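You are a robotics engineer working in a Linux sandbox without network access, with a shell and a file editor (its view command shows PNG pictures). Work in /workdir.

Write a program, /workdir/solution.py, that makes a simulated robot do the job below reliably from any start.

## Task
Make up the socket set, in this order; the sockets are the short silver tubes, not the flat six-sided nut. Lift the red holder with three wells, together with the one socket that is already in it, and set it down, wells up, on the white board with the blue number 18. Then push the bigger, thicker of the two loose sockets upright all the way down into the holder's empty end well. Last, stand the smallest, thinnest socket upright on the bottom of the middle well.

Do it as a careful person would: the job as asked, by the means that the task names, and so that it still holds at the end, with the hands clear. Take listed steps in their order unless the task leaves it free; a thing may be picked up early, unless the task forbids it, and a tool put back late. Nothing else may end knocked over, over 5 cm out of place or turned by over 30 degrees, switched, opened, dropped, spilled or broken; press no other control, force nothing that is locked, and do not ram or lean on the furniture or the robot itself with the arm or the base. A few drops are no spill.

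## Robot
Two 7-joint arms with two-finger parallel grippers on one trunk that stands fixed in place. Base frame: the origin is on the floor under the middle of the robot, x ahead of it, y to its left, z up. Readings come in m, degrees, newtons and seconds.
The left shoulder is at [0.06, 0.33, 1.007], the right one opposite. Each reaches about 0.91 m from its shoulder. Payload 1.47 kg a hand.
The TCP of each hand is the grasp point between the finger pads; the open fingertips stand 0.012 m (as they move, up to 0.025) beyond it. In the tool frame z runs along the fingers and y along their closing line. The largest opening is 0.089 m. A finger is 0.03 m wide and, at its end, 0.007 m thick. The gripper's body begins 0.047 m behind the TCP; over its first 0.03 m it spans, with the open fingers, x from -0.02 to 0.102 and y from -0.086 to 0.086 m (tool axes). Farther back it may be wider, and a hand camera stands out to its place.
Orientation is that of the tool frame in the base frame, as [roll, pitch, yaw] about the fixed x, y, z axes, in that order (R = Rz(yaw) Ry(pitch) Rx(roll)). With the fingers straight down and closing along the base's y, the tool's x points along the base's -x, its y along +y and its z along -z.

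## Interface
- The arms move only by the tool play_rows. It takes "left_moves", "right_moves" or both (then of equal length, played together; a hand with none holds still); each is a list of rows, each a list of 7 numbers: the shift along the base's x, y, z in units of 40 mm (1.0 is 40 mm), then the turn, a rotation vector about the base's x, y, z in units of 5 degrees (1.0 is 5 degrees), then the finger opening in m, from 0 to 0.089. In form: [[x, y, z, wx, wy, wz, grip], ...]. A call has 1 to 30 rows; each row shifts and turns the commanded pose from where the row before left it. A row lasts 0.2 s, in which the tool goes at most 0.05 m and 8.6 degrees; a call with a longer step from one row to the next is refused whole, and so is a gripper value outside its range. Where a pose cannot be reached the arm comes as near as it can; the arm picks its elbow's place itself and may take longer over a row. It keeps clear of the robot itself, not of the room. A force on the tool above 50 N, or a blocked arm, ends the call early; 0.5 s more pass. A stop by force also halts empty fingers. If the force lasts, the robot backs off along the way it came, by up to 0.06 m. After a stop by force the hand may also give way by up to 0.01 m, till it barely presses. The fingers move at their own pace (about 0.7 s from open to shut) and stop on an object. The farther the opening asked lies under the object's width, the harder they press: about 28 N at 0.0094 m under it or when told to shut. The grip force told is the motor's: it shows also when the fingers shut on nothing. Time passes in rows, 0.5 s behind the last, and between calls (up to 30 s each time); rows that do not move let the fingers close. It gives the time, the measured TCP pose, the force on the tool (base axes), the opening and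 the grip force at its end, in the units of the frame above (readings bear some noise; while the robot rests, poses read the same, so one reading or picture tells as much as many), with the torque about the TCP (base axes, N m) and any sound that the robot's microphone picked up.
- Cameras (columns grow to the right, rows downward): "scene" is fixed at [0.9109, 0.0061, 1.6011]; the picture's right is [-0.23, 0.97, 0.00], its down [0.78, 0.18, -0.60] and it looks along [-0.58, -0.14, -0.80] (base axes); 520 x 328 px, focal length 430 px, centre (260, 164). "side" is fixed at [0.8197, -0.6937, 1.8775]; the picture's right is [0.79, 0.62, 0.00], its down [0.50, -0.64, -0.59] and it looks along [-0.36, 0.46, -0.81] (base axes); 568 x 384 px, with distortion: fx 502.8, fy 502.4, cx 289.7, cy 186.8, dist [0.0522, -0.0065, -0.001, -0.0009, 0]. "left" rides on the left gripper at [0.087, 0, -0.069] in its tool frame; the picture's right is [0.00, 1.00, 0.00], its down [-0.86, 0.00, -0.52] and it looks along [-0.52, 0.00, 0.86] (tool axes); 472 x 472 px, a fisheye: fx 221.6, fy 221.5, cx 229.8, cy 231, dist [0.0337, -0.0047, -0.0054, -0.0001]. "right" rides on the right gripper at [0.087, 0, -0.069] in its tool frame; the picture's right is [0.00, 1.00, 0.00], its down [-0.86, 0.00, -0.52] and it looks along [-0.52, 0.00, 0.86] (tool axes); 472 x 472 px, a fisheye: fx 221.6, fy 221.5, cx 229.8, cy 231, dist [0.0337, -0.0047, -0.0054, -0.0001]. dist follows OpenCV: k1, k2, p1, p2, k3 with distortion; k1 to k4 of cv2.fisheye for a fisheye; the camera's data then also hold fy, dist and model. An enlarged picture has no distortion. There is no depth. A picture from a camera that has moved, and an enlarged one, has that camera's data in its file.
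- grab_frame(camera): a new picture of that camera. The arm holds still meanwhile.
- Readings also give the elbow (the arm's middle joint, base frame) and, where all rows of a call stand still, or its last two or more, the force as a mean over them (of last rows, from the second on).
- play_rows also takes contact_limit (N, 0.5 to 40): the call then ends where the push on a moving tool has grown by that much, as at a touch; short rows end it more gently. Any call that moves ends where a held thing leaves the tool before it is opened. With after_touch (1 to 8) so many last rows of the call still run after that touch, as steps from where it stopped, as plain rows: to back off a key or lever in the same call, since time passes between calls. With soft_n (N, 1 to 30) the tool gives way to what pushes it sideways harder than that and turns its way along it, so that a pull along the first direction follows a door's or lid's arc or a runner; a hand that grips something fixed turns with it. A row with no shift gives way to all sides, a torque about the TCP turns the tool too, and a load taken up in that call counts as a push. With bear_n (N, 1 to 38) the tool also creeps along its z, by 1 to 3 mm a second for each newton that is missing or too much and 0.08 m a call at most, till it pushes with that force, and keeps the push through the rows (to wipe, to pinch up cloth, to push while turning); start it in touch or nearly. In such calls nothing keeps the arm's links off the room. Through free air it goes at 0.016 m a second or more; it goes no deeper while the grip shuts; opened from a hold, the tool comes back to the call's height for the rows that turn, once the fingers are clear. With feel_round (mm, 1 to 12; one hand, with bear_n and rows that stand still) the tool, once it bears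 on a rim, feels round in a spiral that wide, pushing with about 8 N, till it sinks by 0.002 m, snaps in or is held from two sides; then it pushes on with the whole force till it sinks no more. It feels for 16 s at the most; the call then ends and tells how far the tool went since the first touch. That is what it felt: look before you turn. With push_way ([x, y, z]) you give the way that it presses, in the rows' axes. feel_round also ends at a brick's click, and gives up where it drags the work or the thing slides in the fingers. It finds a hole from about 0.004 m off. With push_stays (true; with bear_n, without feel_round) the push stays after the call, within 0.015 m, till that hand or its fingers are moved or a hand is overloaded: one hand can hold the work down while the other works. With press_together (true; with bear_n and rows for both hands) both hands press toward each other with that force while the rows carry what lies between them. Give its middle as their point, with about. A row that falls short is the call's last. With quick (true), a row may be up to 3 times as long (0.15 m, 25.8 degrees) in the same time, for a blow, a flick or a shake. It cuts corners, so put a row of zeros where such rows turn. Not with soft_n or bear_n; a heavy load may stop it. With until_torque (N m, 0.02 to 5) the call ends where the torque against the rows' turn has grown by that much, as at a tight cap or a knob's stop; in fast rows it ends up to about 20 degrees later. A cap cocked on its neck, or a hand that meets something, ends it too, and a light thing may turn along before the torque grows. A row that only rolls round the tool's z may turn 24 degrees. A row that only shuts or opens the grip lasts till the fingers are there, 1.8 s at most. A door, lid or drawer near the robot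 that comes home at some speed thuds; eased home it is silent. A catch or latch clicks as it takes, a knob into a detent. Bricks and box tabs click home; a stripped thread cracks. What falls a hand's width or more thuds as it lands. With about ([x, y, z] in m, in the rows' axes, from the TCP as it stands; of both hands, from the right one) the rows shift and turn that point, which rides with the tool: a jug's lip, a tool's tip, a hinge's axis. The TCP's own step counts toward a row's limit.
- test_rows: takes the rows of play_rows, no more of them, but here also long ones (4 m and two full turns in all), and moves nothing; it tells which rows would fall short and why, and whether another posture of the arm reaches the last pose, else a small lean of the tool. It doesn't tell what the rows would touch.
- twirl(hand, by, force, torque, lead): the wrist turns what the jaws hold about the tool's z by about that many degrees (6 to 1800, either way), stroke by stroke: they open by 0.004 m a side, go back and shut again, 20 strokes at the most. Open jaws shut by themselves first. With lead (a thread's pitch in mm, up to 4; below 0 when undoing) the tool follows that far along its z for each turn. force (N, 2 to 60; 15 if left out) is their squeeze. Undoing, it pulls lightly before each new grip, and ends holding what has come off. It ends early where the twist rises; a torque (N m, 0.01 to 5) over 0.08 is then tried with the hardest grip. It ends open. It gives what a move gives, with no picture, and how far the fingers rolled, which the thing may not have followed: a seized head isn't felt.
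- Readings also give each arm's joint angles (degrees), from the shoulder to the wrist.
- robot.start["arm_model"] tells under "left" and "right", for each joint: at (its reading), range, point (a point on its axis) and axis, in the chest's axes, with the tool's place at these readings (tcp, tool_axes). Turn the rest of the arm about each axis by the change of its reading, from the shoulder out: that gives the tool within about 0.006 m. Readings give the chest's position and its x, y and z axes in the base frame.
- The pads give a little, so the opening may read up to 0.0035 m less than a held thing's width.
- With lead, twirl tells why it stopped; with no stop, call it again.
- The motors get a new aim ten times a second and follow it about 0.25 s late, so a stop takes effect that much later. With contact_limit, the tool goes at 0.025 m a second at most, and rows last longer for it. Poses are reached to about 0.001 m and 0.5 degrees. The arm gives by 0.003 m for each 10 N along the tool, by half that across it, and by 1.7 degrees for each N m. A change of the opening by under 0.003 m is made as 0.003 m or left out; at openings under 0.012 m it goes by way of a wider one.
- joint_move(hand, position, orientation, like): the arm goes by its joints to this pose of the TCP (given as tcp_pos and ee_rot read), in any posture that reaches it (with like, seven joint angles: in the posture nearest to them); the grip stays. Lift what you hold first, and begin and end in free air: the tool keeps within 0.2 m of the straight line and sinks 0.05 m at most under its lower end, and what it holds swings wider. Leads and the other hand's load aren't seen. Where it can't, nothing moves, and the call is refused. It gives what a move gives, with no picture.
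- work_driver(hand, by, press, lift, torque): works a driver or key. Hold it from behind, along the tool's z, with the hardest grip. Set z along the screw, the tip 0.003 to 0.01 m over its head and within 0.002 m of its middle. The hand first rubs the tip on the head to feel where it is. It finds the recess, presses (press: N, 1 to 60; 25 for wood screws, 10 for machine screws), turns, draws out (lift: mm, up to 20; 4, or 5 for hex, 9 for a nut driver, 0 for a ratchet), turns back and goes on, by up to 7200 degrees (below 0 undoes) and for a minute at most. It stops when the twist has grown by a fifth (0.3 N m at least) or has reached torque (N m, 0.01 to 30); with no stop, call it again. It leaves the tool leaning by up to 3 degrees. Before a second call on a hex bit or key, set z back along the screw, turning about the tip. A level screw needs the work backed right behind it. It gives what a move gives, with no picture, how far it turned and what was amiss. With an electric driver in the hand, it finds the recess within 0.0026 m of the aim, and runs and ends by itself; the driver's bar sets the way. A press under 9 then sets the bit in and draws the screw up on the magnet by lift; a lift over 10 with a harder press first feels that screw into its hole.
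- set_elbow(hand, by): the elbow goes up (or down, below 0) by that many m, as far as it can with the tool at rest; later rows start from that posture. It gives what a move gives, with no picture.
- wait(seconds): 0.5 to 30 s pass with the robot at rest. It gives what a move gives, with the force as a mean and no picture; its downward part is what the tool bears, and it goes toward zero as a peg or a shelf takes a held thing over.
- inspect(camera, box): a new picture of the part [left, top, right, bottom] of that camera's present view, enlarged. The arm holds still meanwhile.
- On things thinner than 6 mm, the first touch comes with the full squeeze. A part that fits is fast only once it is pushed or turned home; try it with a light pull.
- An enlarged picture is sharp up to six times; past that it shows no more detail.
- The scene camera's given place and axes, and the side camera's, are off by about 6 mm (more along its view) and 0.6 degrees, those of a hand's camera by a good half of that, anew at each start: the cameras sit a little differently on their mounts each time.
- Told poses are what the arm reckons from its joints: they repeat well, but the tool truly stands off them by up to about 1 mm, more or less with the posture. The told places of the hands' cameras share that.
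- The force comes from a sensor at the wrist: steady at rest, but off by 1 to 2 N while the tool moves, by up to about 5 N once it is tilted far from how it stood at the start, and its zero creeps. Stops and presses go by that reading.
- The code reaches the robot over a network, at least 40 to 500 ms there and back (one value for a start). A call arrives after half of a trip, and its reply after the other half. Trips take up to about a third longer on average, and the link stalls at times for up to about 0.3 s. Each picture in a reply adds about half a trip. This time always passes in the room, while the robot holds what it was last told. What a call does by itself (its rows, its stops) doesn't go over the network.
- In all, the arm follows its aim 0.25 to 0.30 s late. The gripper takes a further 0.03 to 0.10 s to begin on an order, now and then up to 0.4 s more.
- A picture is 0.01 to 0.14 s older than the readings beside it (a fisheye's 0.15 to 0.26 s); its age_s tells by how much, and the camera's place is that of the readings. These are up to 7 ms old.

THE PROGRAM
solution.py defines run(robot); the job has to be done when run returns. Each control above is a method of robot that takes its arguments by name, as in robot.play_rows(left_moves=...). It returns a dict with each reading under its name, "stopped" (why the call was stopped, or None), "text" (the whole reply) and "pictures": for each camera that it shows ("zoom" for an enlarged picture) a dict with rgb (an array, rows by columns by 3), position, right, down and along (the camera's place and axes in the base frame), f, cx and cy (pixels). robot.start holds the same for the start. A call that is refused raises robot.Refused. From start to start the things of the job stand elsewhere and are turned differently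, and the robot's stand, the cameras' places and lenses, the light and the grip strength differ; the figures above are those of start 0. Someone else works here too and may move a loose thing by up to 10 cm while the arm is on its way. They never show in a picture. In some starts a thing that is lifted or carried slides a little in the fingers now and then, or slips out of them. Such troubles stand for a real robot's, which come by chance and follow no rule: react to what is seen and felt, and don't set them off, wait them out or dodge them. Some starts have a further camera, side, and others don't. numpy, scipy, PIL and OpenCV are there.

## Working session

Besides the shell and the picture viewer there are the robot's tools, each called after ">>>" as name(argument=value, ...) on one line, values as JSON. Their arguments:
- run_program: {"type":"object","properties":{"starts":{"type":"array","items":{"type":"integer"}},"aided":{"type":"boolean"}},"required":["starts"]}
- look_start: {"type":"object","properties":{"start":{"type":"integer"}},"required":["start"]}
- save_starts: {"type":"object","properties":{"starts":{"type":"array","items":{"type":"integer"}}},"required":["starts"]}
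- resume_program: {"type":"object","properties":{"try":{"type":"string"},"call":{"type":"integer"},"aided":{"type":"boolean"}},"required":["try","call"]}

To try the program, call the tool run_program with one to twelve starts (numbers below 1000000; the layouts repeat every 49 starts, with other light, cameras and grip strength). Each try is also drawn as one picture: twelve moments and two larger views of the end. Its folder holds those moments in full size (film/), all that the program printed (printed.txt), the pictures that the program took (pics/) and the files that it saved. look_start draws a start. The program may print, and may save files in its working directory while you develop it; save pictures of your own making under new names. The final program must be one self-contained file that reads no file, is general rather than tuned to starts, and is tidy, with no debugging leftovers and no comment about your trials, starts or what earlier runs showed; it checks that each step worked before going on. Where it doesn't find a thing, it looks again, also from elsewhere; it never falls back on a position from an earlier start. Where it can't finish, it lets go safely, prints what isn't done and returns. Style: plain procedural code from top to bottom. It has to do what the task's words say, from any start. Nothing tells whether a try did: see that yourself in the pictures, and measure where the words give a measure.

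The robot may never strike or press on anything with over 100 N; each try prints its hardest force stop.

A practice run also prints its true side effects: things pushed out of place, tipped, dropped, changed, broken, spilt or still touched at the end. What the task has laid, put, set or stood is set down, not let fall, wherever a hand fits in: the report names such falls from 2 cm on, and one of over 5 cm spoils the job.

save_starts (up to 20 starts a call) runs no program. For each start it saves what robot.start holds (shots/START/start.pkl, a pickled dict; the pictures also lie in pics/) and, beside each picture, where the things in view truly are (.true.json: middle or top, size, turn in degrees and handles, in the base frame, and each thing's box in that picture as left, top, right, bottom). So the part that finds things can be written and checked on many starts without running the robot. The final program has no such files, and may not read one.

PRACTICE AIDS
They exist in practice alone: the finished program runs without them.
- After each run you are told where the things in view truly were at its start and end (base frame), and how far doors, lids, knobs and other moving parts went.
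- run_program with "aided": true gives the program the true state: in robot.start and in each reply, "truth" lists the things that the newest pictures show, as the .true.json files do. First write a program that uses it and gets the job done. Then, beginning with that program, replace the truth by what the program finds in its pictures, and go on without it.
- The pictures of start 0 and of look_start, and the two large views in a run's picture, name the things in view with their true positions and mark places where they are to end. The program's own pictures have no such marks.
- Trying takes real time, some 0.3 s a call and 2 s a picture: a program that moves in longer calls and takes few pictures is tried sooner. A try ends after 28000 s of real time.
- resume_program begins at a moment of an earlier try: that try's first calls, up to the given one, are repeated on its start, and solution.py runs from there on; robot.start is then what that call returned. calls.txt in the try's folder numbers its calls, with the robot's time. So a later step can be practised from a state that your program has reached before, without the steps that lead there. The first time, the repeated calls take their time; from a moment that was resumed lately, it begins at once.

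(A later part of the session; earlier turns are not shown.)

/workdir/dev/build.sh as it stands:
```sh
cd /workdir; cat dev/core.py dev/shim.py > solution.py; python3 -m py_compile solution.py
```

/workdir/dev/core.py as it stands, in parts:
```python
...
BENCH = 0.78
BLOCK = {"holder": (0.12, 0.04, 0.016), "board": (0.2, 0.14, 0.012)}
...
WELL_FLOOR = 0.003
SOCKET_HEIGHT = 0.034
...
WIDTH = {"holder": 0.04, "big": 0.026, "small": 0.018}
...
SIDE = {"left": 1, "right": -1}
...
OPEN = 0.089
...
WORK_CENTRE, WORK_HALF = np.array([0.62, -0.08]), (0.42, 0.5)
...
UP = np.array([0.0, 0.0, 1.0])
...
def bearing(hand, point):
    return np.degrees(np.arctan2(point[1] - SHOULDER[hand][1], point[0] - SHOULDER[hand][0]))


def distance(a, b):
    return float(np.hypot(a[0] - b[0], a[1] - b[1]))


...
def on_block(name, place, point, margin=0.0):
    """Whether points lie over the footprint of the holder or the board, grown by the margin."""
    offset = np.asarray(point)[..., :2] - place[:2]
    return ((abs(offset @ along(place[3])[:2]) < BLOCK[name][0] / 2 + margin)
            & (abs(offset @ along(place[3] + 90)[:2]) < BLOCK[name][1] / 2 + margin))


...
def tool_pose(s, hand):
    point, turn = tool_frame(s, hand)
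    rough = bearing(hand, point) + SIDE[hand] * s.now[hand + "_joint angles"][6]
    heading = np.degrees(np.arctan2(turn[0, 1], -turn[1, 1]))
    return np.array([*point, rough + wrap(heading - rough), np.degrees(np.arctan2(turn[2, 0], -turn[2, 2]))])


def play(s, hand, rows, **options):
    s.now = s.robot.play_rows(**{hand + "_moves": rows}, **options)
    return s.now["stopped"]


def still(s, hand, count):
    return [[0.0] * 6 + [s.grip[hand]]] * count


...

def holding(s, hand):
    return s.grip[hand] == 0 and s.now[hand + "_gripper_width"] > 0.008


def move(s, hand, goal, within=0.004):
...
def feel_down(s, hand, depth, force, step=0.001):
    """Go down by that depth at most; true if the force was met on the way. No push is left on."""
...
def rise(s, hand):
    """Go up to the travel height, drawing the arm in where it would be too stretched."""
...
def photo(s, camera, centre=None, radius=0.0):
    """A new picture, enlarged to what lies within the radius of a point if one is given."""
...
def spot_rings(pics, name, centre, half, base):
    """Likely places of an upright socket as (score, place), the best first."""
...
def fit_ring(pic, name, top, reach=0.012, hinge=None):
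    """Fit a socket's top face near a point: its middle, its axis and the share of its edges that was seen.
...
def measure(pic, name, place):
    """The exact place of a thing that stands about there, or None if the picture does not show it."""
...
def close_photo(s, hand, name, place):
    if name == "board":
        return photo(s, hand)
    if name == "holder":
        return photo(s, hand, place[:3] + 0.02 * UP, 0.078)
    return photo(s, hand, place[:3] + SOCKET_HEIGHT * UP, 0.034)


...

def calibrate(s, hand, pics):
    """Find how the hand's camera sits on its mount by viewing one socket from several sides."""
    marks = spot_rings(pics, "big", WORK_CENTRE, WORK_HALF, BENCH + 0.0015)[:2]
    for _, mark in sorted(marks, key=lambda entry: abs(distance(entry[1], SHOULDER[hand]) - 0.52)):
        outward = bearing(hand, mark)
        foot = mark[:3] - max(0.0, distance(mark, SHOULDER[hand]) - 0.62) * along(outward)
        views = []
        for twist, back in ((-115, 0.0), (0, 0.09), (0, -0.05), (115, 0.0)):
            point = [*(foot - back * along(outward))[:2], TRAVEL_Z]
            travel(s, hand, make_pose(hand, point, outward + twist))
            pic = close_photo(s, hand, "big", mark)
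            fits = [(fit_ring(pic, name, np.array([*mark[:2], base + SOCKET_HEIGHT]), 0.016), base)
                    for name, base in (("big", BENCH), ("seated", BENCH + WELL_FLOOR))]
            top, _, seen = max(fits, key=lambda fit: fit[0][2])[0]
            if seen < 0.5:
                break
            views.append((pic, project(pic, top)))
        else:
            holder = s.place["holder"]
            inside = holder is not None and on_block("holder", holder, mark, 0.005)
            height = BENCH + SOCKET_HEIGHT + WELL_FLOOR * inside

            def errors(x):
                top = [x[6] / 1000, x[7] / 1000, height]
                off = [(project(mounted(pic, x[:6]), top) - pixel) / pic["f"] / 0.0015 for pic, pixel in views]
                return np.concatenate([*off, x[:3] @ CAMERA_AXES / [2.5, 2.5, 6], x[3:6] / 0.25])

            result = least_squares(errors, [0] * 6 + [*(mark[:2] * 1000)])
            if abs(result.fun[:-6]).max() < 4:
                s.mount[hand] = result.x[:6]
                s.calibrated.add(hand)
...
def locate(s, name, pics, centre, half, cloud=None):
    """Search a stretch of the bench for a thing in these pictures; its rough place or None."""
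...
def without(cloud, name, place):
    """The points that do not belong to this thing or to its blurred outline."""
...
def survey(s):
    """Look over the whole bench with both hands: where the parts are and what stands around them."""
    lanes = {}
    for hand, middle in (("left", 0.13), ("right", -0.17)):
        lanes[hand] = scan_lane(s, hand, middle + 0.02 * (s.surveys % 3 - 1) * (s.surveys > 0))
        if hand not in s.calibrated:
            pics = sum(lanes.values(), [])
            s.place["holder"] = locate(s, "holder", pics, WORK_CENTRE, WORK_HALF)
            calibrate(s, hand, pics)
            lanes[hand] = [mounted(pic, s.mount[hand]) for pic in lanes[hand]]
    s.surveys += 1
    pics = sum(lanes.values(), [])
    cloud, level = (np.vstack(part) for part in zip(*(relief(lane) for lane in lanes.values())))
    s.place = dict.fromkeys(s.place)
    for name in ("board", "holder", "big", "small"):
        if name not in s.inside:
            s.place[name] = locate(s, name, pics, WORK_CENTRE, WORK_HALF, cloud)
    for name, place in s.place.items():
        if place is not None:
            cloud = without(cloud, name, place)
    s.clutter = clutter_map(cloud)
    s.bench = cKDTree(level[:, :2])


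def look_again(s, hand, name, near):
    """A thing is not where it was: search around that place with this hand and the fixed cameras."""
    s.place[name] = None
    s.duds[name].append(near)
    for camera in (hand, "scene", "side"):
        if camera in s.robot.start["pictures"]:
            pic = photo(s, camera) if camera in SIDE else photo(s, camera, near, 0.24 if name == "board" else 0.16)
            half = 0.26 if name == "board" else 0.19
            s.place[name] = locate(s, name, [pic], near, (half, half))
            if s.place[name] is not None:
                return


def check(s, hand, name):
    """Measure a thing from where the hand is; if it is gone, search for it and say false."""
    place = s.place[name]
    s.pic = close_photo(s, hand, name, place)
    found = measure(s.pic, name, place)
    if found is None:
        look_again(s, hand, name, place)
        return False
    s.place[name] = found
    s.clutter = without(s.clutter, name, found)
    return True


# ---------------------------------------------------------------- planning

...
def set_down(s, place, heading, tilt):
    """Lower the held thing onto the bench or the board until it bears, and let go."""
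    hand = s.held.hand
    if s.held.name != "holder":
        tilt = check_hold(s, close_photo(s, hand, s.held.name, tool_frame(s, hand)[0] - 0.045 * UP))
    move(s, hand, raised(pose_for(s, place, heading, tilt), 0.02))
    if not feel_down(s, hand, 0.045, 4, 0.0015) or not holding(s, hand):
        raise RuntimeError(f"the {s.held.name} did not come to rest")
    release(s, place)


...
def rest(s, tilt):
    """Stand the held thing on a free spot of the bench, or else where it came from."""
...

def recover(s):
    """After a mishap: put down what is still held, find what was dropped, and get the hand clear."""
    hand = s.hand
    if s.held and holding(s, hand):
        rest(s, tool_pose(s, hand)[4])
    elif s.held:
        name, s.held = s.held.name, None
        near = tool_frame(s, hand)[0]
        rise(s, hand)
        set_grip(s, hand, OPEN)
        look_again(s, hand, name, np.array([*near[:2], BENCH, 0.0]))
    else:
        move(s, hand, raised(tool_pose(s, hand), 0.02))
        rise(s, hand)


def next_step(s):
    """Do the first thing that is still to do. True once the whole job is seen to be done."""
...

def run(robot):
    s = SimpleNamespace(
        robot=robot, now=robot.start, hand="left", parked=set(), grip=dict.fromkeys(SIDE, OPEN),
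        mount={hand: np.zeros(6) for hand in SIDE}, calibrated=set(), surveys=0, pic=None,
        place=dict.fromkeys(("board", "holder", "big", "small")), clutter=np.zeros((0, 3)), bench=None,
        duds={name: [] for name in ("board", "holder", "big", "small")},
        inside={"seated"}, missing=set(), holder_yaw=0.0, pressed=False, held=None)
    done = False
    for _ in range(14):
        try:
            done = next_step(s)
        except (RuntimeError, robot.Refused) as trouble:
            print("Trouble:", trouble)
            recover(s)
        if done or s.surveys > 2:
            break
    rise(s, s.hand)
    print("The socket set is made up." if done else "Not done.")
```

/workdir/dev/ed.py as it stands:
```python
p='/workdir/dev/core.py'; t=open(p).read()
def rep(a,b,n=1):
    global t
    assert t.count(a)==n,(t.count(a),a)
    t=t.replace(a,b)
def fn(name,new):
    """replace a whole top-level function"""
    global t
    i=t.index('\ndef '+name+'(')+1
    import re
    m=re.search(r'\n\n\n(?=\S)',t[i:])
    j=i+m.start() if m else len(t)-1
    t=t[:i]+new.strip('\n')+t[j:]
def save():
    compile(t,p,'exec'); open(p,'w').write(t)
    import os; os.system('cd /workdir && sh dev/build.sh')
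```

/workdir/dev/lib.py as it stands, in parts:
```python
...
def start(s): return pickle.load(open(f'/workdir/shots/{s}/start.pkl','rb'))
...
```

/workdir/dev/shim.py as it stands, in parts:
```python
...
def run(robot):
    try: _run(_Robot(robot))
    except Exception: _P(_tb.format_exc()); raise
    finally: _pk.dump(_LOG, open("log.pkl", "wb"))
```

>>> run_program(starts=[1,2,3,4,5,6], aided=true)

```text
start 1: the program ran to its end; ended at 304 s after 140 calls; force stops 0; side effects: none; picture: runs/009_start1/film.png
truly, at the start (base frame, m): socket holder middle [0.462, 0.183, 0.788], turned 130.0 degrees; number board middle [0.45, -0.136, 0.786], turned 1.0 degrees; socket middle [0.435, 0.031, 0.797], turned -145.0 degrees; near socket well top [0.493, 0.209, 0.783], turned 130.0 degrees; socket middle [0.645, 0.126, 0.797], turned -80.0 degrees; middle socket well top [0.462, 0.183, 0.783], turned 130.0 degrees; socket middle [0.431, 0.157, 0.8], turned 130.0 degrees; nut middle [0.66, -0.08, 0.786], turned -90.0 degrees
truly, at the end (base frame, m): socket holder middle [0.454, -0.14, 0.8], turned 120.0 degrees; number board middle [0.45, -0.136, 0.786], turned 1.0 degrees; socket middle [0.489, -0.121, 0.812], turned 105.0 degrees; near socket well top [0.489, -0.121, 0.795], turned 120.0 degrees; socket middle [0.455, -0.14, 0.813], turned -51.0 degrees; middle socket well top [0.454, -0.14, 0.795], turned 120.0 degrees; socket middle [0.419, -0.16, 0.812], turned 120.0 degrees; nut middle [0.66, -0.08, 0.786], turned -90.0 degrees; bolt middle [0.687, -0.258, 0.787], turned 160.0 degrees; torch battery middle [0.74, -0.16, 0.81], turned -90.0 degrees; bolt middle [0.687, -0.303, 0.787], turned 160.0 degrees; torch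 battery middle [0.74, -0.22, 0.81], turned -90.0 degrees; new spark plug middle [0.76, -0.025, 0.829], turned -90.0 degrees; cylinder head middle [0.76, 0.02, 0.799], turned -90.0 degrees; old spark plug middle [0.76, 0.065, 0.829], turned -90.0 degrees; dry ball bearing middle [0.7, -0.47, 0.787], turned -90.0 degrees
truly, parts that move: crane pump lever turns from 0 (shut) to 40 (open) degrees: -0 at the start, -0 to -0 on the way, -0 at the end; battery tester contact arm turns from 0 (shut) to 100 (open) degrees: 100 at the start, 100 to 100 on the way, 100 at the end; battery tester test button slides from 0 (shut) to 5 (open) mm: -0 at the start, -0 to -0 on the way, -0 at the end
The socket set is made up.

start 2: the program crashed; ended at 321 s after 134 calls; force stops 0; side effects: crane is still touched; picture: runs/009_start2/film.png
truly, at the start (base frame, m): socket holder middle [0.512, 0.221, 0.788], turned -160.0 degrees; number board middle [0.485, -0.231, 0.786], turned -29.0 degrees; socket middle [0.488, 0.113, 0.797], turned 3.0 degrees; near socket well top [0.498, 0.258, 0.783], turned -160.0 degrees; socket middle [0.663, -0.193, 0.797], turned -180.0 degrees; middle socket well top [0.512, 0.221, 0.783], turned -160.0 degrees; socket middle [0.526, 0.183, 0.8], turned -160.0 degrees; nut middle [0.66, -0.13, 0.786], turned -90.0 degrees; bolt middle [0.687, -0.308, 0.787], turned 160.0 degrees; torch battery middle [0.74, -0.21, 0.81], turned -90.0 degrees; new spark plug middle [0.76, -0.075, 0.829], turned -90.0 degrees; torch battery middle [0.74, -0.27, 0.81], turned -90.0 degrees; bolt middle [0.687, -0.353, 0.787], turned 160.0 degrees; cylinder head middle [0.76, -0.03, 0.799], turned -90.0 degrees; old spark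 plug middle [0.76, 0.015, 0.829], turned -90.0 degrees
truly, at the end (base frame, m): socket holder middle [0.486, -0.23, 0.8], turned -150.0 degrees; number board middle [0.485, -0.231, 0.786], turned -29.0 degrees; socket middle [0.415, 0.1, 0.797], turned 4.0 degrees; near socket well top [0.466, -0.196, 0.795], turned -150.0 degrees; socket middle [0.663, -0.193, 0.797], turned -180.0 degrees; middle socket well top [0.486, -0.23, 0.795], turned -150.0 degrees; crane pump lever middle [0.64, 0.413, 0.635], turned to -0.0 degrees (shut 0.0, open 40.0); old spark plug middle [0.76, 0.015, 0.829], turned -90.0 degrees; crane boom middle [0.745, 0.763, 1.135], slid to -0.0 (shut 0.0, open 0.09); coiled vacuum hose middle [0.439, 0.706, 0.69], turned -78.0 degrees; cylinder head middle [0.76, -0.03, 0.799], turned -90.0 degrees
truly, parts that move: crane pump lever turns from 0 (shut) to 40 (open) degrees: -0 at the start, -0 to -0 on the way, -0 at the end; battery tester contact arm turns from 0 (shut) to 100 (open) degrees: 100 at the start, 100 to 100 on the way, 100 at the end; crane boom slides from 0 (shut) to 90 (open) mm: -0 at the start, -0 to -0 on the way, -0 at the end; battery tester test button slides from 0 (shut) to 5 (open) mm: -0 at the start, -0 to -0 on the way, -0 at the end
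Trouble: the left hand does not get to its pose
Traceback (most recent call last):
  File "solution.py", line 1080, in run
    done = next_step(s)
  File "solution.py", line 1062, in next_step
    if take(s, name, plan):
       ~~~~^^^^^^^^^^^^^^^
  File "solution.py", line 1108, in g
    try: r = f(*a, **k)
             ~^^^^^^^^^
  File "solution.py", line 843, in take
    travel(s, hand, raised(grasp(), 0.05))
    ~~~~~~^^^^^^^^^^^^^^^^^^^^^^^^^^^^^^^^
  File "solution.py", line 223, in travel
    move(s, hand, raised(goal, TRAVEL_Z - goal[2]))
    ~~~~^^^^^^^^^^^^^^^^^^^^^^^^^^^^^^^^^^^^^^^^^^^
  File "solution.py", line 166, in move
    raise RuntimeError(f"the {hand} hand does not get to its pose")
RuntimeError: the left hand does not get to its pose

During handling of the above exception, another exception occurred:

Traceback (most recent call last):
  File "solution.py", line 1146, in run
    try: _run(_Robot(robot))
         ~~~~^^^^^^^^^^^^^^^
  File "solution.py", line 1083, in run
    recover(s)
    ~~~~~~~^^^
  File "solution.py", line 1108, in g
    try: r = f(*a, **k)
             ~^^^^^^^^^
  File "solution.py", line 1041, in recover
    move(s, hand, raised(tool_pose(s, hand), 0.02))
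    ~~~~^^^^^^^^^^^^^^^^^^^^^^^^^^^^^^^^^^^^^^^^^^^
  File "solution.py", line 161, in move
    raise RuntimeError(stopped or "the part left the fingers")
RuntimeError: stopped in row 4 (left hand): the arm was blocked (hand on something outside); the commanded pose is now the measured one

start 3: the program crashed; ended at 218 s after 84 calls; force stops 0; side effects: none; picture: runs/009_start3/film.png
truly, at the start (base frame, m): socket holder middle [0.443, 0.144, 0.788], turned 26.0 degrees; number board middle [0.548, -0.124, 0.786], turned -98.0 degrees; socket middle [0.607, 0.026, 0.797], turned -63.0 degrees; near socket well top [0.461, 0.108, 0.783], turned 26.0 degrees; socket middle [0.633, 0.123, 0.797], turned -5.0 degrees; middle socket well top [0.443, 0.144, 0.783], turned 26.0 degrees; nut middle [0.66, -0.13, 0.786], turned -90.0 degrees; socket middle [0.425, 0.18, 0.8], turned 26.0 degrees; new spark plug middle [0.76, -0.075, 0.829], turned -90.0 degrees; torch battery middle [0.74, -0.21, 0.81], turned -90.0 degrees; bolt middle [0.687, -0.308, 0.787], turned 160.0 degrees; torch battery middle [0.74, -0.27, 0.81], turned -90.0 degrees; old spark plug middle [0.76, 0.015, 0.829], turned -90.0 degrees; cylinder head middle [0.76, -0.03, 0.799], turned -90.0 degrees; bolt middle [0.687, -0.353, 0.787], turned 160.0 degrees
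truly, at the end (base frame, m): socket holder middle [0.441, 0.14, 0.788], turned 27.0 degrees; number board middle [0.548, -0.124, 0.786], turned -98.0 degrees; socket middle [0.607, 0.026, 0.797], turned -63.0 degrees; near socket well top [0.46, 0.104, 0.783], turned 27.0 degrees; socket middle [0.633, 0.123, 0.797], turned -5.0 degrees; middle socket well top [0.441, 0.14, 0.783], turned 27.0 degrees; socket middle [0.425, 0.178, 0.8], turned 35.0 degrees; old spark plug middle [0.76, 0.015, 0.829], turned -90.0 degrees; nut middle [0.66, -0.13, 0.786], turned -90.0 degrees; cylinder head middle [0.76, -0.03, 0.799], turned -90.0 degrees; new spark plug middle [0.76, -0.075, 0.829], turned -90.0 degrees; crane pump lever middle [0.64, 0.413, 0.635], turned to -0.0 degrees (shut 0.0, open 40.0)
truly, parts that move: crane pump lever turns from 0 (shut) to 40 (open) degrees: -0 at the start, -0 to -0 on the way, -0 at the end; battery tester contact arm turns from 0 (shut) to 100 (open) degrees: 100 at the start, 100 to 100 on the way, 100 at the end; crane boom slides from 0 (shut) to 90 (open) mm: -0 at the start, -0 to -0 on the way, -0 at the end; battery tester test button slides from 0 (shut) to 5 (open) mm: -0 at the start, -0 to -0 on the way, -0 at the end
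Trouble: stopped in row 5 (left hand): the held thing left the tool; the commanded pose is now the measured one
Traceback (most recent call last):
  File "solution.py", line 1080, in run
    done = next_step(s)
  File "solution.py", line 1063, in next_step
    deliver(s, plan)
    ~~~~~~~^^^^^^^^^
  File "solution.py", line 1108, in g
    try: r = f(*a, **k)
             ~^^^^^^^^^
  File "solution.py", line 952, in deliver
    carry(s, pose_for(s, place, heading, tilt), 0.035)
    ~~~~~^^^^^^^^^^^^^^^^^^^^^^^^^^^^^^^^^^^^^^^^^^^^^
  File "solution.py", line 1108, in g
    try: r = f(*a, **k)
             ~^^^^^^^^^
  File "solution.py", line 883, in carry
    move(s, hand, raised(start, height - start[2]))
    ~~~~^^^^^^^^^^^^^^^^^^^^^^^^^^^^^^^^^^^^^^^^^^^
  File "solution.py", line 161, in move
    raise RuntimeError(stopped or "the part left the fingers")
RuntimeError: stopped in row 5 (left hand): the held thing left the tool; the commanded pose is now the measured one

During handling of the above exception, another exception occurred:

Traceback (most recent call last):
  File "solution.py", line 1146, in run
    try: _run(_Robot(robot))
         ~~~~^^^^^^^^^^^^^^^
  File "solution.py", line 1083, in run
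    recover(s)
    ~~~~~~~^^^
  File "solution.py", line 1108, in g
    try: r = f(*a, **k)
             ~^^^^^^^^^
  File "solution.py", line 1033, in recover
    rest(s, tool_pose(s, hand)[4])
    ~~~~^^^^^^^^^^^^^^^^^^^^^^^^^^
  File "solution.py", line 1108, in g
    try: r = f(*a, **k)
             ~^^^^^^^^^
  File "solution.py", line 973, in rest
    carry(s, pose_for(s, place, heading, tilt), 0.03)
    ~~~~~^^^^^^^^^^^^^^^^^^^^^^^^^^^^^^^^^^^^^^^^^^^^
  File "solution.py", line 1108, in g
    try: r = f(*a, **k)
             ~^^^^^^^^^
  File "solution.py", line 883, in carry
    move(s, hand, raised(start, height - start[2]))
    ~~~~^^^^^^^^^^^^^^^^^^^^^^^^^^^^^^^^^^^^^^^^^^^
  File "solution.py", line 161, in move
    raise RuntimeError(stopped or "the part left the fingers")
RuntimeError: the part left the fingers

start 4: the program ran to its end; ended at 436 s after 172 calls; force stops 0; side effects: none; picture: runs/009_start4/film.png
truly, at the start (base frame, m): socket holder middle [0.608, 0.156, 0.788], turned 52.0 degrees; number board middle [0.52, -0.324, 0.786], turned 92.0 degrees; socket middle [0.505, -0.016, 0.797], turned 163.0 degrees; near socket well top [0.64, 0.131, 0.783], turned 52.0 degrees; socket middle [0.778, 0.098, 0.797], turned 17.0 degrees; middle socket well top [0.608, 0.156, 0.783], turned 52.0 degrees; socket middle [0.576, 0.18, 0.8], turned 52.0 degrees; nut middle [0.61, -0.13, 0.786], turned -90.0 degrees; torch battery middle [0.69, -0.21, 0.81], turned -90.0 degrees; new spark plug middle [0.71, -0.075, 0.829], turned -90.0 degrees; bolt middle [0.637, -0.308, 0.787], turned 160.0 degrees; torch battery middle [0.69, -0.27, 0.81], turned -90.0 degrees; bolt middle [0.637, -0.353, 0.787], turned 160.0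 degrees; old spark plug middle [0.71, 0.015, 0.829], turned -90.0 degrees; cylinder head middle [0.71, -0.03, 0.799], turned -90.0 degrees
truly, at the end (base frame, m): socket holder middle [0.527, -0.323, 0.8], turned 36.0 degrees; number board middle [0.52, -0.324, 0.786], turned 92.0 degrees; socket middle [0.551, -0.355, 0.812], turned -111.0 degrees; near socket well top [0.551, -0.355, 0.795], turned 36.0 degrees; socket middle [0.528, -0.324, 0.813], turned -46.0 degrees; middle socket well top [0.527, -0.323, 0.795], turned 36.0 degrees; socket middle [0.504, -0.29, 0.812], turned 36.0 degrees; bolt middle [0.637, -0.308, 0.787], turned 160.0 degrees; bolt middle [0.637, -0.353, 0.787], turned 160.0 degrees; torch battery middle [0.69, -0.27, 0.81], turned -90.0 degrees; torch battery middle [0.69, -0.21, 0.81], turned -90.0 degrees; nut middle [0.61, -0.13, 0.786], turned -90.0 degrees; dry ball bearing middle [0.65, -0.52, 0.787], turned -90.0 degrees; battery tester test button middle [0.817, -0.29, 0.811], slid to -0.0 (shut 0.0, open 0.005); new spark plug middle [0.71, -0.075, 0.829], turned -90.0 degrees; battery tester middle [0.85, -0.25, 0.826], turned -90.0 degrees
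truly, parts that move: crane pump lever turns from 0 (shut) to 40 (open) degrees: -0 at the start, -0 to -0 on the way, -0 at the end; battery tester contact arm turns from 0 (shut) to 100 (open) degrees: 100 at the start, 100 to 100 on the way, 100 at the end; crane boom slides from 0 (shut) to 90 (open) mm: -0 at the start, -0 to -0 on the way, -0 at the end; battery tester test button slides from 0 (shut) to 5 (open) mm: -0 at the start, -0 to -0 on the way, -0 at the end
The socket set is made up.

start 5: the program ran to its end; ended at 321 s after 146 calls; force stops 0; side effects: none; picture: runs/009_start5/film.png
truly, at the start (base frame, m): socket holder middle [0.56, 0.153, 0.788], turned 85.0 degrees; number board middle [0.398, -0.181, 0.786], turned 82.0 degrees; socket middle [0.372, 0.109, 0.797], turned -74.0 degrees; near socket well top [0.6, 0.149, 0.783], turned 85.0 degrees; socket middle [0.571, 0.092, 0.797], turned 99.0 degrees; middle socket well top [0.56, 0.153, 0.783], turned 85.0 degrees; nut middle [0.61, -0.08, 0.786], turned -90.0 degrees; torch battery middle [0.69, -0.16, 0.81], turned -90.0 degrees; bolt middle [0.637, -0.258, 0.787], turned 160.0 degrees; new spark plug middle [0.71, -0.025, 0.829], turned -90.0 degrees; torch battery middle [0.69, -0.22, 0.81], turned -90.0 degrees; socket middle [0.52, 0.157, 0.8], turned 85.0 degrees; bolt middle [0.637, -0.303, 0.787], turned 160.0 degrees; cylinder head middle [0.71, 0.02, 0.799], turned -90.0 degrees; old spark plug middle [0.71, 0.065, 0.829], turned -90.0 degrees; battery tester test button middle [0.817, -0.24, 0.811], slid to -0.0 (shut 0.0, open 0.005)
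truly, at the end (base frame, m): socket holder middle [0.408, -0.176, 0.8], turned 29.0 degrees; number board middle [0.398, -0.181, 0.786], turned 82.0 degrees; socket middle [0.427, -0.211, 0.812], turned -7.0 degrees; near socket well top [0.427, -0.211, 0.795], turned 29.0 degrees; socket middle [0.409, -0.178, 0.813], turned 83.0 degrees; middle socket well top [0.408, -0.176, 0.795], turned 29.0 degrees; socket middle [0.388, -0.141, 0.812], turned 29.0 degrees; nut middle [0.61, -0.08, 0.786], turned -90.0 degrees; bolt middle [0.637, -0.258, 0.787], turned 160.0 degrees; bolt middle [0.637, -0.303, 0.787], turned 160.0 degrees; torch battery middle [0.69, -0.16, 0.81], turned -90.0 degrees; torch battery middle [0.69, -0.22, 0.81], turned -90.0 degrees; new spark plug middle [0.71, -0.025, 0.829], turned -90.0 degrees; cylinder head middle [0.71, 0.02, 0.799], turned -90.0 degrees; old spark plug middle [0.71, 0.065, 0.829], turned -90.0 degrees; dry ball bearing middle [0.65, -0.47, 0.787], turned -90.0 degrees
truly, parts that move: battery tester test button slides from 0 (shut) to 5 (open) mm: -0 at the start, -0 to -0 on the way, -0 at the end; battery tester contact arm turns from 0 (shut) to 100 (open) degrees: 100 at the start, 100 to 100 on the way, 100 at the end; crane pump lever turns from 0 (shut) to 40 (open) degrees: -0 at the start, -0 to -0 on the way, -0 at the end; crane boom slides from 0 (shut) to 90 (open) mm: -0 at the start, -0 to -0 on the way, -0 at the end
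The socket set is made up.

start 6: the program crashed; ended at 259 s after 121 calls; force stops 0; side effects: none; picture: runs/009_start6/film.png
truly, at the start (base frame, m): socket holder middle [0.622, 0.159, 0.788], turned 57.0 degrees; number board middle [0.497, -0.172, 0.786], turned -167.0 degrees; socket middle [0.608, -0.024, 0.797], turned 26.0 degrees; near socket well top [0.655, 0.137, 0.783], turned 57.0 degrees; socket middle [0.661, 0.082, 0.797], turned -108.0 degrees; middle socket well top [0.622, 0.159, 0.783], turned 57.0 degrees; socket middle [0.589, 0.181, 0.8], turned 57.0 degrees; old spark plug middle [0.76, 0.015, 0.829], turned -90.0 degrees; nut middle [0.66, -0.13, 0.786], turned -90.0 degrees; cylinder head middle [0.76, -0.03, 0.799], turned -90.0 degrees; new spark plug middle [0.76, -0.075, 0.829], turned -90.0 degrees; crane pump lever middle [0.64, 0.413, 0.635], turned to -0.0 degrees (shut 0.0, open 40.0)
truly, at the end (base frame, m): socket holder middle [0.495, -0.173, 0.8], turned 45.0 degrees; number board middle [0.497, -0.172, 0.786], turned -167.0 degrees; socket middle [0.559, -0.034, 0.797], turned 27.0 degrees; near socket well top [0.524, -0.201, 0.795], turned 45.0 degrees; socket middle [0.661, 0.082, 0.797], turned -108.0 degrees; middle socket well top [0.495, -0.173, 0.795], turned 45.0 degrees; torch battery middle [0.74, -0.21, 0.81], turned -90.0 degrees; new spark plug middle [0.76, -0.075, 0.829], turned -90.0 degrees; torch battery middle [0.74, -0.27, 0.81], turned -90.0 degrees; nut middle [0.66, -0.13, 0.786], turned -90.0 degrees; battery tester contact arm middle [0.93, -0.206, 0.9], turned to 100.0 degrees (shut 0.0, open 100.0); cylinder head middle [0.76, -0.03, 0.799], turned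 -90.0 degrees; old spark plug middle [0.76, 0.015, 0.829], turned -90.0 degrees; bolt middle [0.687, -0.308, 0.787], turned 160.0 degrees; battery tester test button middle [0.867, -0.29, 0.811], slid to -0.0 (shut 0.0, open 0.005); battery tester middle [0.9, -0.25, 0.826], turned -90.0 degrees
truly, parts that move: crane pump lever turns from 0 (shut) to 40 (open) degrees: -0 at the start, -0 to -0 on the way, -0 at the end; battery tester contact arm turns from 0 (shut) to 100 (open) degrees: 100 at the start, 100 to 100 on the way, 100 at the end; crane boom slides from 0 (shut) to 90 (open) mm: -0 at the start, -0 to -0 on the way, -0 at the end; battery tester test button slides from 0 (shut) to 5 (open) mm: -0 at the start, -0 to -0 on the way, -0 at the end
Trouble: no hand can take the big
Trouble: no hand can take the big
Trouble: no hand can take the big
Trouble: no hand can take the big
Traceback (most recent call last):
  File "solution.py", line 1080, in run
    done = next_step(s)
  File "solution.py", line 1061, in next_step
    plan = plan_grasp(s, name)
  File "solution.py", line 1108, in g
    try: r = f(*a, **k)
             ~^^^^^^^^^
  File "solution.py", line 827, in plan_grasp
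    raise RuntimeError(f"no hand can take the {name}")
RuntimeError: no hand can take the big

During handling of the above exception, another exception occurred:

Traceback (most recent call last):
  File "solution.py", line 1146, in run
    try: _run(_Robot(robot))
         ~~~~^^^^^^^^^^^^^^^
  File "solution.py", line 1083, in run
    recover(s)
    ~~~~~~~^^^
  File "solution.py", line 1108, in g
    try: r = f(*a, **k)
             ~^^^^^^^^^
  File "solution.py", line 1041, in recover
    move(s, hand, raised(tool_pose(s, hand), 0.02))
    ~~~~^^^^^^^^^^^^^^^^^^^^^^^^^^^^^^^^^^^^^^^^^^^
  File "solution.py", line 166, in move
    raise RuntimeError(f"the {hand} hand does not get to its pose")
RuntimeError: the right hand does not get to its pose
```

```bash
cd /workdir && sed -i 's/except Exception: _P(_tb.format_exc()); raise/except Exception: _P(_tb.format_exc()); print("CRASH")/' dev/shim.py && for s in 2 3 6; do echo == $s; sed -n '/places/,/Traceback/p' runs/009_start$s/out.txt | cut -c1-210 | grep -v "fit_ring.*seated"; done
```

```text
== 2
 158.4  places {'board': '[0.4860 -0.2280 0.7800 152.0]', 'holder': '[0.5140 0.2200 0.7800 112.0]', 'big': '[0.4890 0.1140 0.7800 0.0000]', 'small': '[0.6640 -0.1920 0.7800 0.0000]'}
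 158.4  = plan_grasp(holder) -> (left, 292, 5, True) 
 158.4  > take(holder, (left, 292, 5, True))
 212.7   = fit_block(pic77, holder, [0.5140 0.2200 0.7800 112.0]) -> ([0.5122 0.2210 0.7800 110.3], 0.6562) 
 219.6   #79 left 4 [0.5149, 0.2156, 0.8078] F [0.0, 0.0, 0.3] w 0.064  
 219.6   = fit_block(pic80, holder, [0.5122 0.2210 0.7800 110.3]) -> ([0.5126 0.2214 0.7800 110.3], 0.5625) 
 224.2  < take -> True 
 224.2  > deliver((left, 292, 5, True))
 224.2   > carry([0.4891 -0.2334 0.8199 -60.0 5.0], 0.035)
 234.1      truth ('socket holder', 0.04) ([0.487, -0.229, 0.835], -150.0, 0)
 234.1      truth ('socket', 0.025) ([0.507, -0.264, 0.847], -150.0, 0)
 234.1   = fit_block(pic86, board, [0.4860 -0.2280 0.7800 152.0]) -> ([0.4854 -0.2302 0.7800 150.6], 0.5) 
 234.1   > set_down([0.4854 -0.2302 0.7920 120.0], 300, 5)
 240.8    #88 left 4 [0.4884, -0.2347, 0.8201] F [0.1, 0.1, 0.8] w 0.0399 stopped in row 16 (left hand): the force on the tool changed by as much as was asked; the  
 246.4  > review(left)
 246.4      truth ('socket holder', 0.04) ([0.486, -0.23, 0.8], -150.0, 0)
 246.4      truth ('socket', 0.025) ([0.506, -0.265, 0.812], -151.0, 0)
 246.4   = fit_block(pic92, holder, [0.4854 -0.2302 0.7920 120.0]) -> ([0.4868 -0.2314 0.7920 119.6], 0.5) 
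 246.4  < review -> True 
 246.4  = fit_block(pic93, board, [0.4854 -0.2302 0.7800 150.6]) -> ([0.4897 -0.2336 0.7800 150.9], 0.4375) 
 246.4  = plan_grasp(big) -> (left, 330, 0, True) 
 246.4  > take(big, (left, 330, 0, True))
 255.8      truth ('socket', 0.026) ([0.415, 0.1, 0.797], 4.0, 0)
 255.8   = fit_ring(pic97, big, [0.4890 0.1140 0.8140]) -> ([0.4937 0.1133 0.8140], [-0.0033 0.0140 0.9999], 0.1667) 
 255.8   > look_again(left, big, [0.4890 0.1140 0.7800 0.0000])
 255.8    = locate(big, (pic98), [0.4890 0.1140 0.7800 0.0000], (0.19, 0.19)) -> [0.6230 0.2470 0.7800 0.0000] 
 255.8  < take -> False 
 255.8  = plan_grasp(big) -> (left, 340, 0, True) 
 255.8  > take(big, (left, 340, 0, True))
 264.1   = fit_ring(pic102, big, [0.6230 0.2470 0.8140]) -> ([0.6343 0.2468 0.8245], [-0.1572 0.1029 0.9822], 0.08333) 
 264.1   > look_again(left, big, [0.6230 0.2470 0.7800 0.0000])
 264.1    = locate(big, (pic103), [0.6230 0.2470 0.7800 0.0000], (0.19, 0.19)) -> [0.6210 0.3440 0.7800 0.0000] 
 264.1  < take -> False 
 264.1  = plan_grasp(big) -> (left, 10, 0, True) 
 264.1  > take(big, (left, 10, 0, True))
 272.1   = fit_ring(pic107, big, [0.6210 0.3440 0.8140]) -> ([0.6129 0.3420 0.8163], [0.0298 0.0234 0.9993], 0.3125) 
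 272.1   > look_again(left, big, [0.6210 0.3440 0.7800 0.0000])
 272.1    = locate(big, (pic108), [0.6210 0.3440 0.7800 0.0000], (0.19, 0.19)) -> [0.6290 0.3190 0.7800 0.0000] 
 272.1  < take -> False 
 272.1  = plan_grasp(big) -> (left, 0, 0, True) 
 272.1  > take(big, (left, 0, 0, True))
 279.6   = fit_ring(pic112, big, [0.6290 0.3190 0.8140]) -> ([0.6257 0.3300 0.8181], [-0.0165 -0.0452 0.9988], 0.3333) 
 279.6   > look_again(left, big, [0.6290 0.3190 0.7800 0.0000])
 279.6    = locate(big, (pic113), [0.6290 0.3190 0.7800 0.0000], (0.19, 0.19)) -> [0.6200 0.3800 0.7800 0.0000] 
 279.6  < take -> False 
 279.6  = plan_grasp(big) -> (left, 10, 0, True) 
 279.6  > take(big, (left, 10, 0, True))
 287.3   = fit_ring(pic117, big, [0.6200 0.3800 0.8140]) -> ([0.6113 0.3713 0.8137], [0.2097 0.1042 0.9722], 0.3125) 
 287.3   > look_again(left, big, [0.6200 0.3800 0.7800 0.0000])
 287.3    = locate(big, (pic118), [0.6200 0.3800 0.7800 0.0000], (0.19, 0.19)) -> [0.6060 0.3370 0.7800 0.0000] 
 287.3  < take -> False 
 287.3  = plan_grasp(big) -> (left, 70, 10, True) 
 287.3  > take(big, (left, 70, 10, True))
 297.1   = fit_ring(pic122, big, [0.6060 0.3370 0.8140]) -> ([0.6110 0.3412 0.8201], [0.0108 0.0411 0.9991], 0.4167) 
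 297.1   > look_again(left, big, [0.6060 0.3370 0.7800 0.0000])
 297.1    = locate(big, (pic123), [0.6060 0.3370 0.7800 0.0000], (0.19, 0.19)) -> [0.5450 0.4480 0.7800 0.0000] 
 297.1  < take -> False 
 297.1  = plan_grasp(big) -> (left, 10, 0, True) 
 297.1  > take(big, (left, 10, 0, True))
 306.9   = fit_ring(pic127, big, [0.5450 0.4480 0.8140]) -> ([0.5507 0.4502 0.8141], [0.0004 0.0243 0.9997], 0.3542) 
 306.9   > look_again(left, big, [0.5450 0.4480 0.7800 0.0000])
 306.9    = locate(big, (pic128), [0.5450 0.4480 0.7800 0.0000], (0.19, 0.19)) -> [0.6710 0.3780 0.7800 0.0000] 
 306.9  < take -> False 
 306.9  = plan_grasp(big) -> (left, 0, 0, True) 
 306.9  > take(big, (left, 0, 0, True))
 316.5  > recover()
 320.7   #134 left None [0.6611, 0.3787, 0.9373] F [-5.0, -0.1, 2.0] w 0.0444 stopped in row 4 (left hand): the arm was blocked (hand on something outside); the command ['stops so far: 1']
 320.7  Traceback (most recent call last):
== 3
 150.4  places {'board': '[0.5500 -0.1220 0.7800 84.0]', 'holder': '[0.4440 0.1440 0.7800 296.0]', 'big': '[0.6080 0.0270 0.7800 0.0000]', 'small': '[0.6340 0.1240 0.7800 0.0000]'}
 150.4  = plan_grasp(holder) -> (left, 296, 0, True) 
 150.4  > take(holder, (left, 296, 0, True))
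 203.7   = fit_block(pic77, holder, [0.4440 0.1440 0.7800 296.0]) -> ([0.4432 0.1437 0.7800 296.2], 0.4688) 
 210.1   #79 left 4 [0.4399, 0.1513, 0.8075] F [0.0, 0.0, -0.5] w 0.064  
 210.1   = fit_block(pic80, holder, [0.4432 0.1437 0.7800 296.2]) -> ([0.4429 0.1438 0.7800 296.2], 0.4062) 
 214.3  < take -> True 
 214.3  > deliver((left, 296, 0, True))
 214.3   > carry([0.5442 -0.1170 0.8189 -45.0 0.0000], 0.035)
 216.0    #83 left None [0.4388, 0.1508, 0.8539] F [0.4, 0.2, -0.7] w 0.0089 stopped in row 5 (left hand): the held thing left the tool; the commanded pose is now the  
 216.0  > recover()
 216.0   > rest(0.1)
 216.0    = plan_rest(left, holder, 0.1, -0, [0.4388 0.1508 0.8539 -63.7 0.1000]) -> (0.1543, -26.57, [0.4800 0.1200 0.7800 -26.6]) 
 216.0    > carry([0.4728 0.1230 0.8069 -26.6 0.1000], 0.03)
 218.0  Traceback (most recent call last):
== 6
 129.5  places {'board': '[0.4980 -0.1700 0.7800 12.0]', 'holder': '[0.6220 0.1580 0.7800 328.0]', 'big': '[0.6090 -0.0230 0.7800 0.0000]', 'small': '[0.6620 0.0830 0.7800 0.0000]'}
 129.5  = plan_grasp(holder) -> (left, 328, 0, True) 
 129.5  > take(holder, (left, 328, 0, True))
 179.2   = fit_block(pic77, holder, [0.6220 0.1580 0.7800 328.0]) -> ([0.6219 0.1584 0.7800 326.6], 0.4062) 
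 184.7   #79 left 4 [0.6159, 0.162, 0.8061] F [0.4, -0.3, 0.2] w 0.064  
 184.7   = fit_block(pic80, holder, [0.6219 0.1584 0.7800 326.6]) -> ([0.6223 0.1584 0.7800 326.3], 0.5) 
 188.2  < take -> True 
 188.2  > deliver((left, 328, 0, True))
 188.2   > carry([0.4923 -0.1642 0.8188 -45.0 0.0000], 0.035)
 196.1      truth ('socket holder', 0.04) ([0.498, -0.169, 0.835], 45.0, 0)
 196.1      truth ('socket', 0.025) ([0.47, -0.141, 0.848], 45.0, 0)
 196.1   = fit_block(pic86, board, [0.4980 -0.1700 0.7800 12.0]) -> ([0.4942 -0.1735 0.7800 12.2], 0.5312) 
 196.1   > set_down([0.4942 -0.1735 0.7920 315.0], 315, 0)
 201.6    #88 left 4 [0.4893, -0.1679, 0.8186] F [0.5, -0.3, 0.3] w 0.04 stopped in row 16 (left hand): the force on the tool changed by as much as was asked; the  
 205.9  > review(left)
 205.9      truth ('socket holder', 0.04) ([0.495, -0.173, 0.8], 45.0, 0)
 205.9      truth ('socket', 0.025) ([0.467, -0.145, 0.812], 45.0, 0)
 205.9   = fit_block(pic92, holder, [0.4942 -0.1735 0.7920 315.0]) -> ([0.4935 -0.1723 0.7920 315.3], 0.5) 
 205.9  < review -> True 
 205.9  = fit_block(pic93, board, [0.4942 -0.1735 0.7800 12.2]) -> ([0.4948 -0.1742 0.7800 12.1], 0.5312) 
 205.9  = plan_grasp(big) -> (right, 40, 0, True) 
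 205.9  > take(big, (right, 40, 0, True))
 224.6   = fit_ring(pic100, big, [0.6090 -0.0230 0.8140]) -> ([0.6080 -0.0239 0.8141], [-0.0033 0.0068 1.0000], 0.9792) 
 230.1   #102 right 4 [0.6078, -0.0233, 0.8213] F [0.4, 0.1, 0.3] w 0.044  
 230.1      truth ('socket', 0.026) ([0.559, -0.034, 0.797], 27.0, 0)
 230.1   = fit_ring(pic103, big, [0.6080 -0.0239 0.8140]) -> ([0.5967 -0.0323 0.8140], [-0.0092 0.2068 0.9783], 0.3125) 
 230.1   > look_again(right, big, [0.6080 -0.0239 0.7800 0.0000])
 230.1    = locate(big, (pic104), [0.6080 -0.0239 0.7800 0.0000], (0.19, 0.19)) -> [0.6980 0.0171 0.7800 0.0000] 
 230.1  < take -> False 
 230.1  = plan_rest(right, big, 45, 0, [0.6980 0.0171 0.7800 0.0000]) -> (0.2395, 30.51, [0.6200 -0.0000 0.7800 30.5]) 
 230.1  = plan_grasp(big) -> (right, 0, 45, False) 
 230.1  > take(big, (right, 0, 45, False))
 239.3   = fit_ring(pic108, big, [0.6980 0.0171 0.8140]) -> ([0.7052 0.0207 0.8140], [0.0053 0.0077 1.0000], 0.375) 
 239.3   > look_again(right, big, [0.6980 0.0171 0.7800 0.0000])
 239.3    = locate(big, (pic109), [0.6980 0.0171 0.7800 0.0000], (0.19, 0.19)) -> [0.7320 -0.1659 0.7800 0.0000] 
 239.3  < take -> False 
 239.3  = plan_grasp(big) -> (right, 290, 0, True) 
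 239.3  > take(big, (right, 290, 0, True))
 249.2   = fit_ring(pic113, big, [0.7320 -0.1659 0.8140]) -> ([0.7271 -0.1696 0.8140], [0.0680 0.0700 0.9952], 0.125) 
 249.2   > look_again(right, big, [0.7320 -0.1659 0.7800 0.0000])
 249.2    = locate(big, (pic114), [0.7320 -0.1659 0.7800 0.0000], (0.19, 0.19)) -> [0.8960 -0.2149 0.7800 0.0000] 
 249.2  < take -> False 
 249.2  > recover()
 252.7  > recover()
 254.3  > recover()
 255.8  > recover()
 256.8   #119 right None [0.7307, -0.1658, 0.9714] F [0.3, 0.2, 0.3] w 0.044  ['right hand out of reach, approached as far as the arm can: row 1 (row 1: the arm is stretched; short by 0.009 m and 0.0 degrees)']
 257.8   #120 right None [0.73, -0.1664, 0.9719] F [0.3, -0.3, -0.3] w 0.044  ['right hand out of reach, approached as far as the arm can: row 1 (row 1: the arm is stretched; short by 0.007 m and 0.0 degrees)']
 258.6   #121 right None [0.729, -0.1659, 0.9748] F [0.4, -0.1, -0.3] w 0.044  ['right hand out of reach, approached as far as the arm can: row 1 (row 1: the arm is stretched; short by 0.007 m and 0.0 degrees)'
 258.6  Traceback (most recent call last):
```

```bash
cd /workdir/dev
python - <<'EOF'
from ed import *
fn('holding','''
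def holding(s, hand):
    return s.held is not None and s.held.hand == hand and abs(s.now[hand + "_gripper_width"] - WIDTH[s.held.name]) < 0.005
''')
rep('''    s.place = dict.fromkeys(s.place)
    for name in ("board", "holder", "big", "small"):
        if name not in s.inside:
''','''    for name in s.place:
        if s.place[name] is None and name not in s.inside:
''')
rep('''            s.place["holder"] = locate(s, "holder", pics, WORK_CENTRE, WORK_HALF)
            calibrate(s, hand, pics)
''','''            calibrate(s, hand, pics)
''')
rep('''            holder = s.place["holder"]
            inside = holder is not None and on_block("holder", holder, mark, 0.005)
            height = BENCH + SOCKET_HEIGHT + WELL_FLOOR * inside
''','''            height = mark[2] + SOCKET_HEIGHT
''')
rep('''        outward = bearing(hand, mark)
        foot =''','''        inside = holder is not None and on_block("holder", holder, mark, 0.005)
        name, mark[2] = ("seated", holder[2] + WELL_FLOOR) if inside else ("big", BENCH)
        outward = bearing(hand, mark)
        foot =''')
rep('''    marks = spot_rings(pics, "big", WORK_CENTRE, WORK_HALF, BENCH + 0.0015)[:2]
''','''    holder = locate(s, "holder", pics, WORK_CENTRE, WORK_HALF)
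    marks = spot_rings(pics, "big", WORK_CENTRE, WORK_HALF, BENCH + 0.0015)[:2]
''')
rep('''            pic = close_photo(s, hand, "big", mark)
            fits = [(fit_ring(pic, name, np.array([*mark[:2], base + SOCKET_HEIGHT]), 0.016), base)
                    for name, base in (("big", BENCH), ("seated", BENCH + WELL_FLOOR))]
            top, _, seen = max(fits, key=lambda fit: fit[0][2])[0]
''','''            pic = close_photo(s, hand, name, mark)
            top, _, seen = fit_ring(pic, name, mark[:3] + SOCKET_HEIGHT * UP, 0.016)
''')
fn('look_again','''
def look_again(s, hand, name, near):
    """Search for the holder or the board around its old place, with this hand and the fixed cameras."""
    for camera in (hand, "scene", "side"):
        if camera in s.robot.start["pictures"]:
            pic = photo(s, camera) if camera in SIDE else photo(s, camera, near, 0.26)
            place = locate(s, name, [pic], near, (0.26, 0.26))
            if place is not None and distance(place, near) < 0.14:
                return place
    return None
''')
fn('check','''
def check(s, hand, name):
    """Measure a thing from where the hand is. If it is not there, its place is searched anew or given up."""
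    place = s.place[name]
    s.pic = close_photo(s, hand, name, place)
    found = measure(s.pic, name, place)
    if found is None:
        s.duds[name].append(place)
        s.place[name] = found = look_again(s, hand, name, place) if name in BLOCK else None
        return name == "board" and found is not None and distance(found, place) < 0.012
    s.place[name] = found
    s.clutter = without(s.clutter, name, found)
    return True
''')
rep('''    if not feel_down(s, hand, 0.045, 4, 0.0015)''','''    if not feel_down(s, hand, 0.045, 8 if s.held.name == "holder" else 4, 0.0015)''')
fn('recover','''
def recover(s):
    """After a mishap: stand down what is still held, give up the place of what was lost, get the hand clear."""
    hand = s.hand
    play(s, hand, still(s, hand, 4))
    if holding(s, hand):
        rest(s, tool_pose(s, hand)[4])
    s.held = None
    rise(s, hand)
''')
fn('run','''
def run(robot):
    s = SimpleNamespace(
        robot=robot, now=robot.start, hand="left", parked=set(), grip=dict.fromkeys(SIDE, OPEN),
        mount={hand: np.zeros(6) for hand in SIDE}, calibrated=set(), surveys=0, pic=None,
        place=dict.fromkeys(("board", "holder", "big", "small")), clutter=np.zeros((0, 3)), bench=None,
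        duds={name: [] for name in ("board", "holder", "big", "small")},
        inside={"seated"}, missing=set(), holder_yaw=0.0, pressed=False, held=None)
    done = upset = False
    for _ in range(16):
        try:
            if upset:
                recover(s)
            upset = False
            done = next_step(s)
        except (RuntimeError, robot.Refused) as trouble:
            print("Trouble:", trouble)
            upset = True
        if done or s.surveys > 3:
            break
    rise(s, s.hand)
    print("The socket set is made up." if done else "Not done.")
''')
save()
EOF
```

```text
(no output)
```

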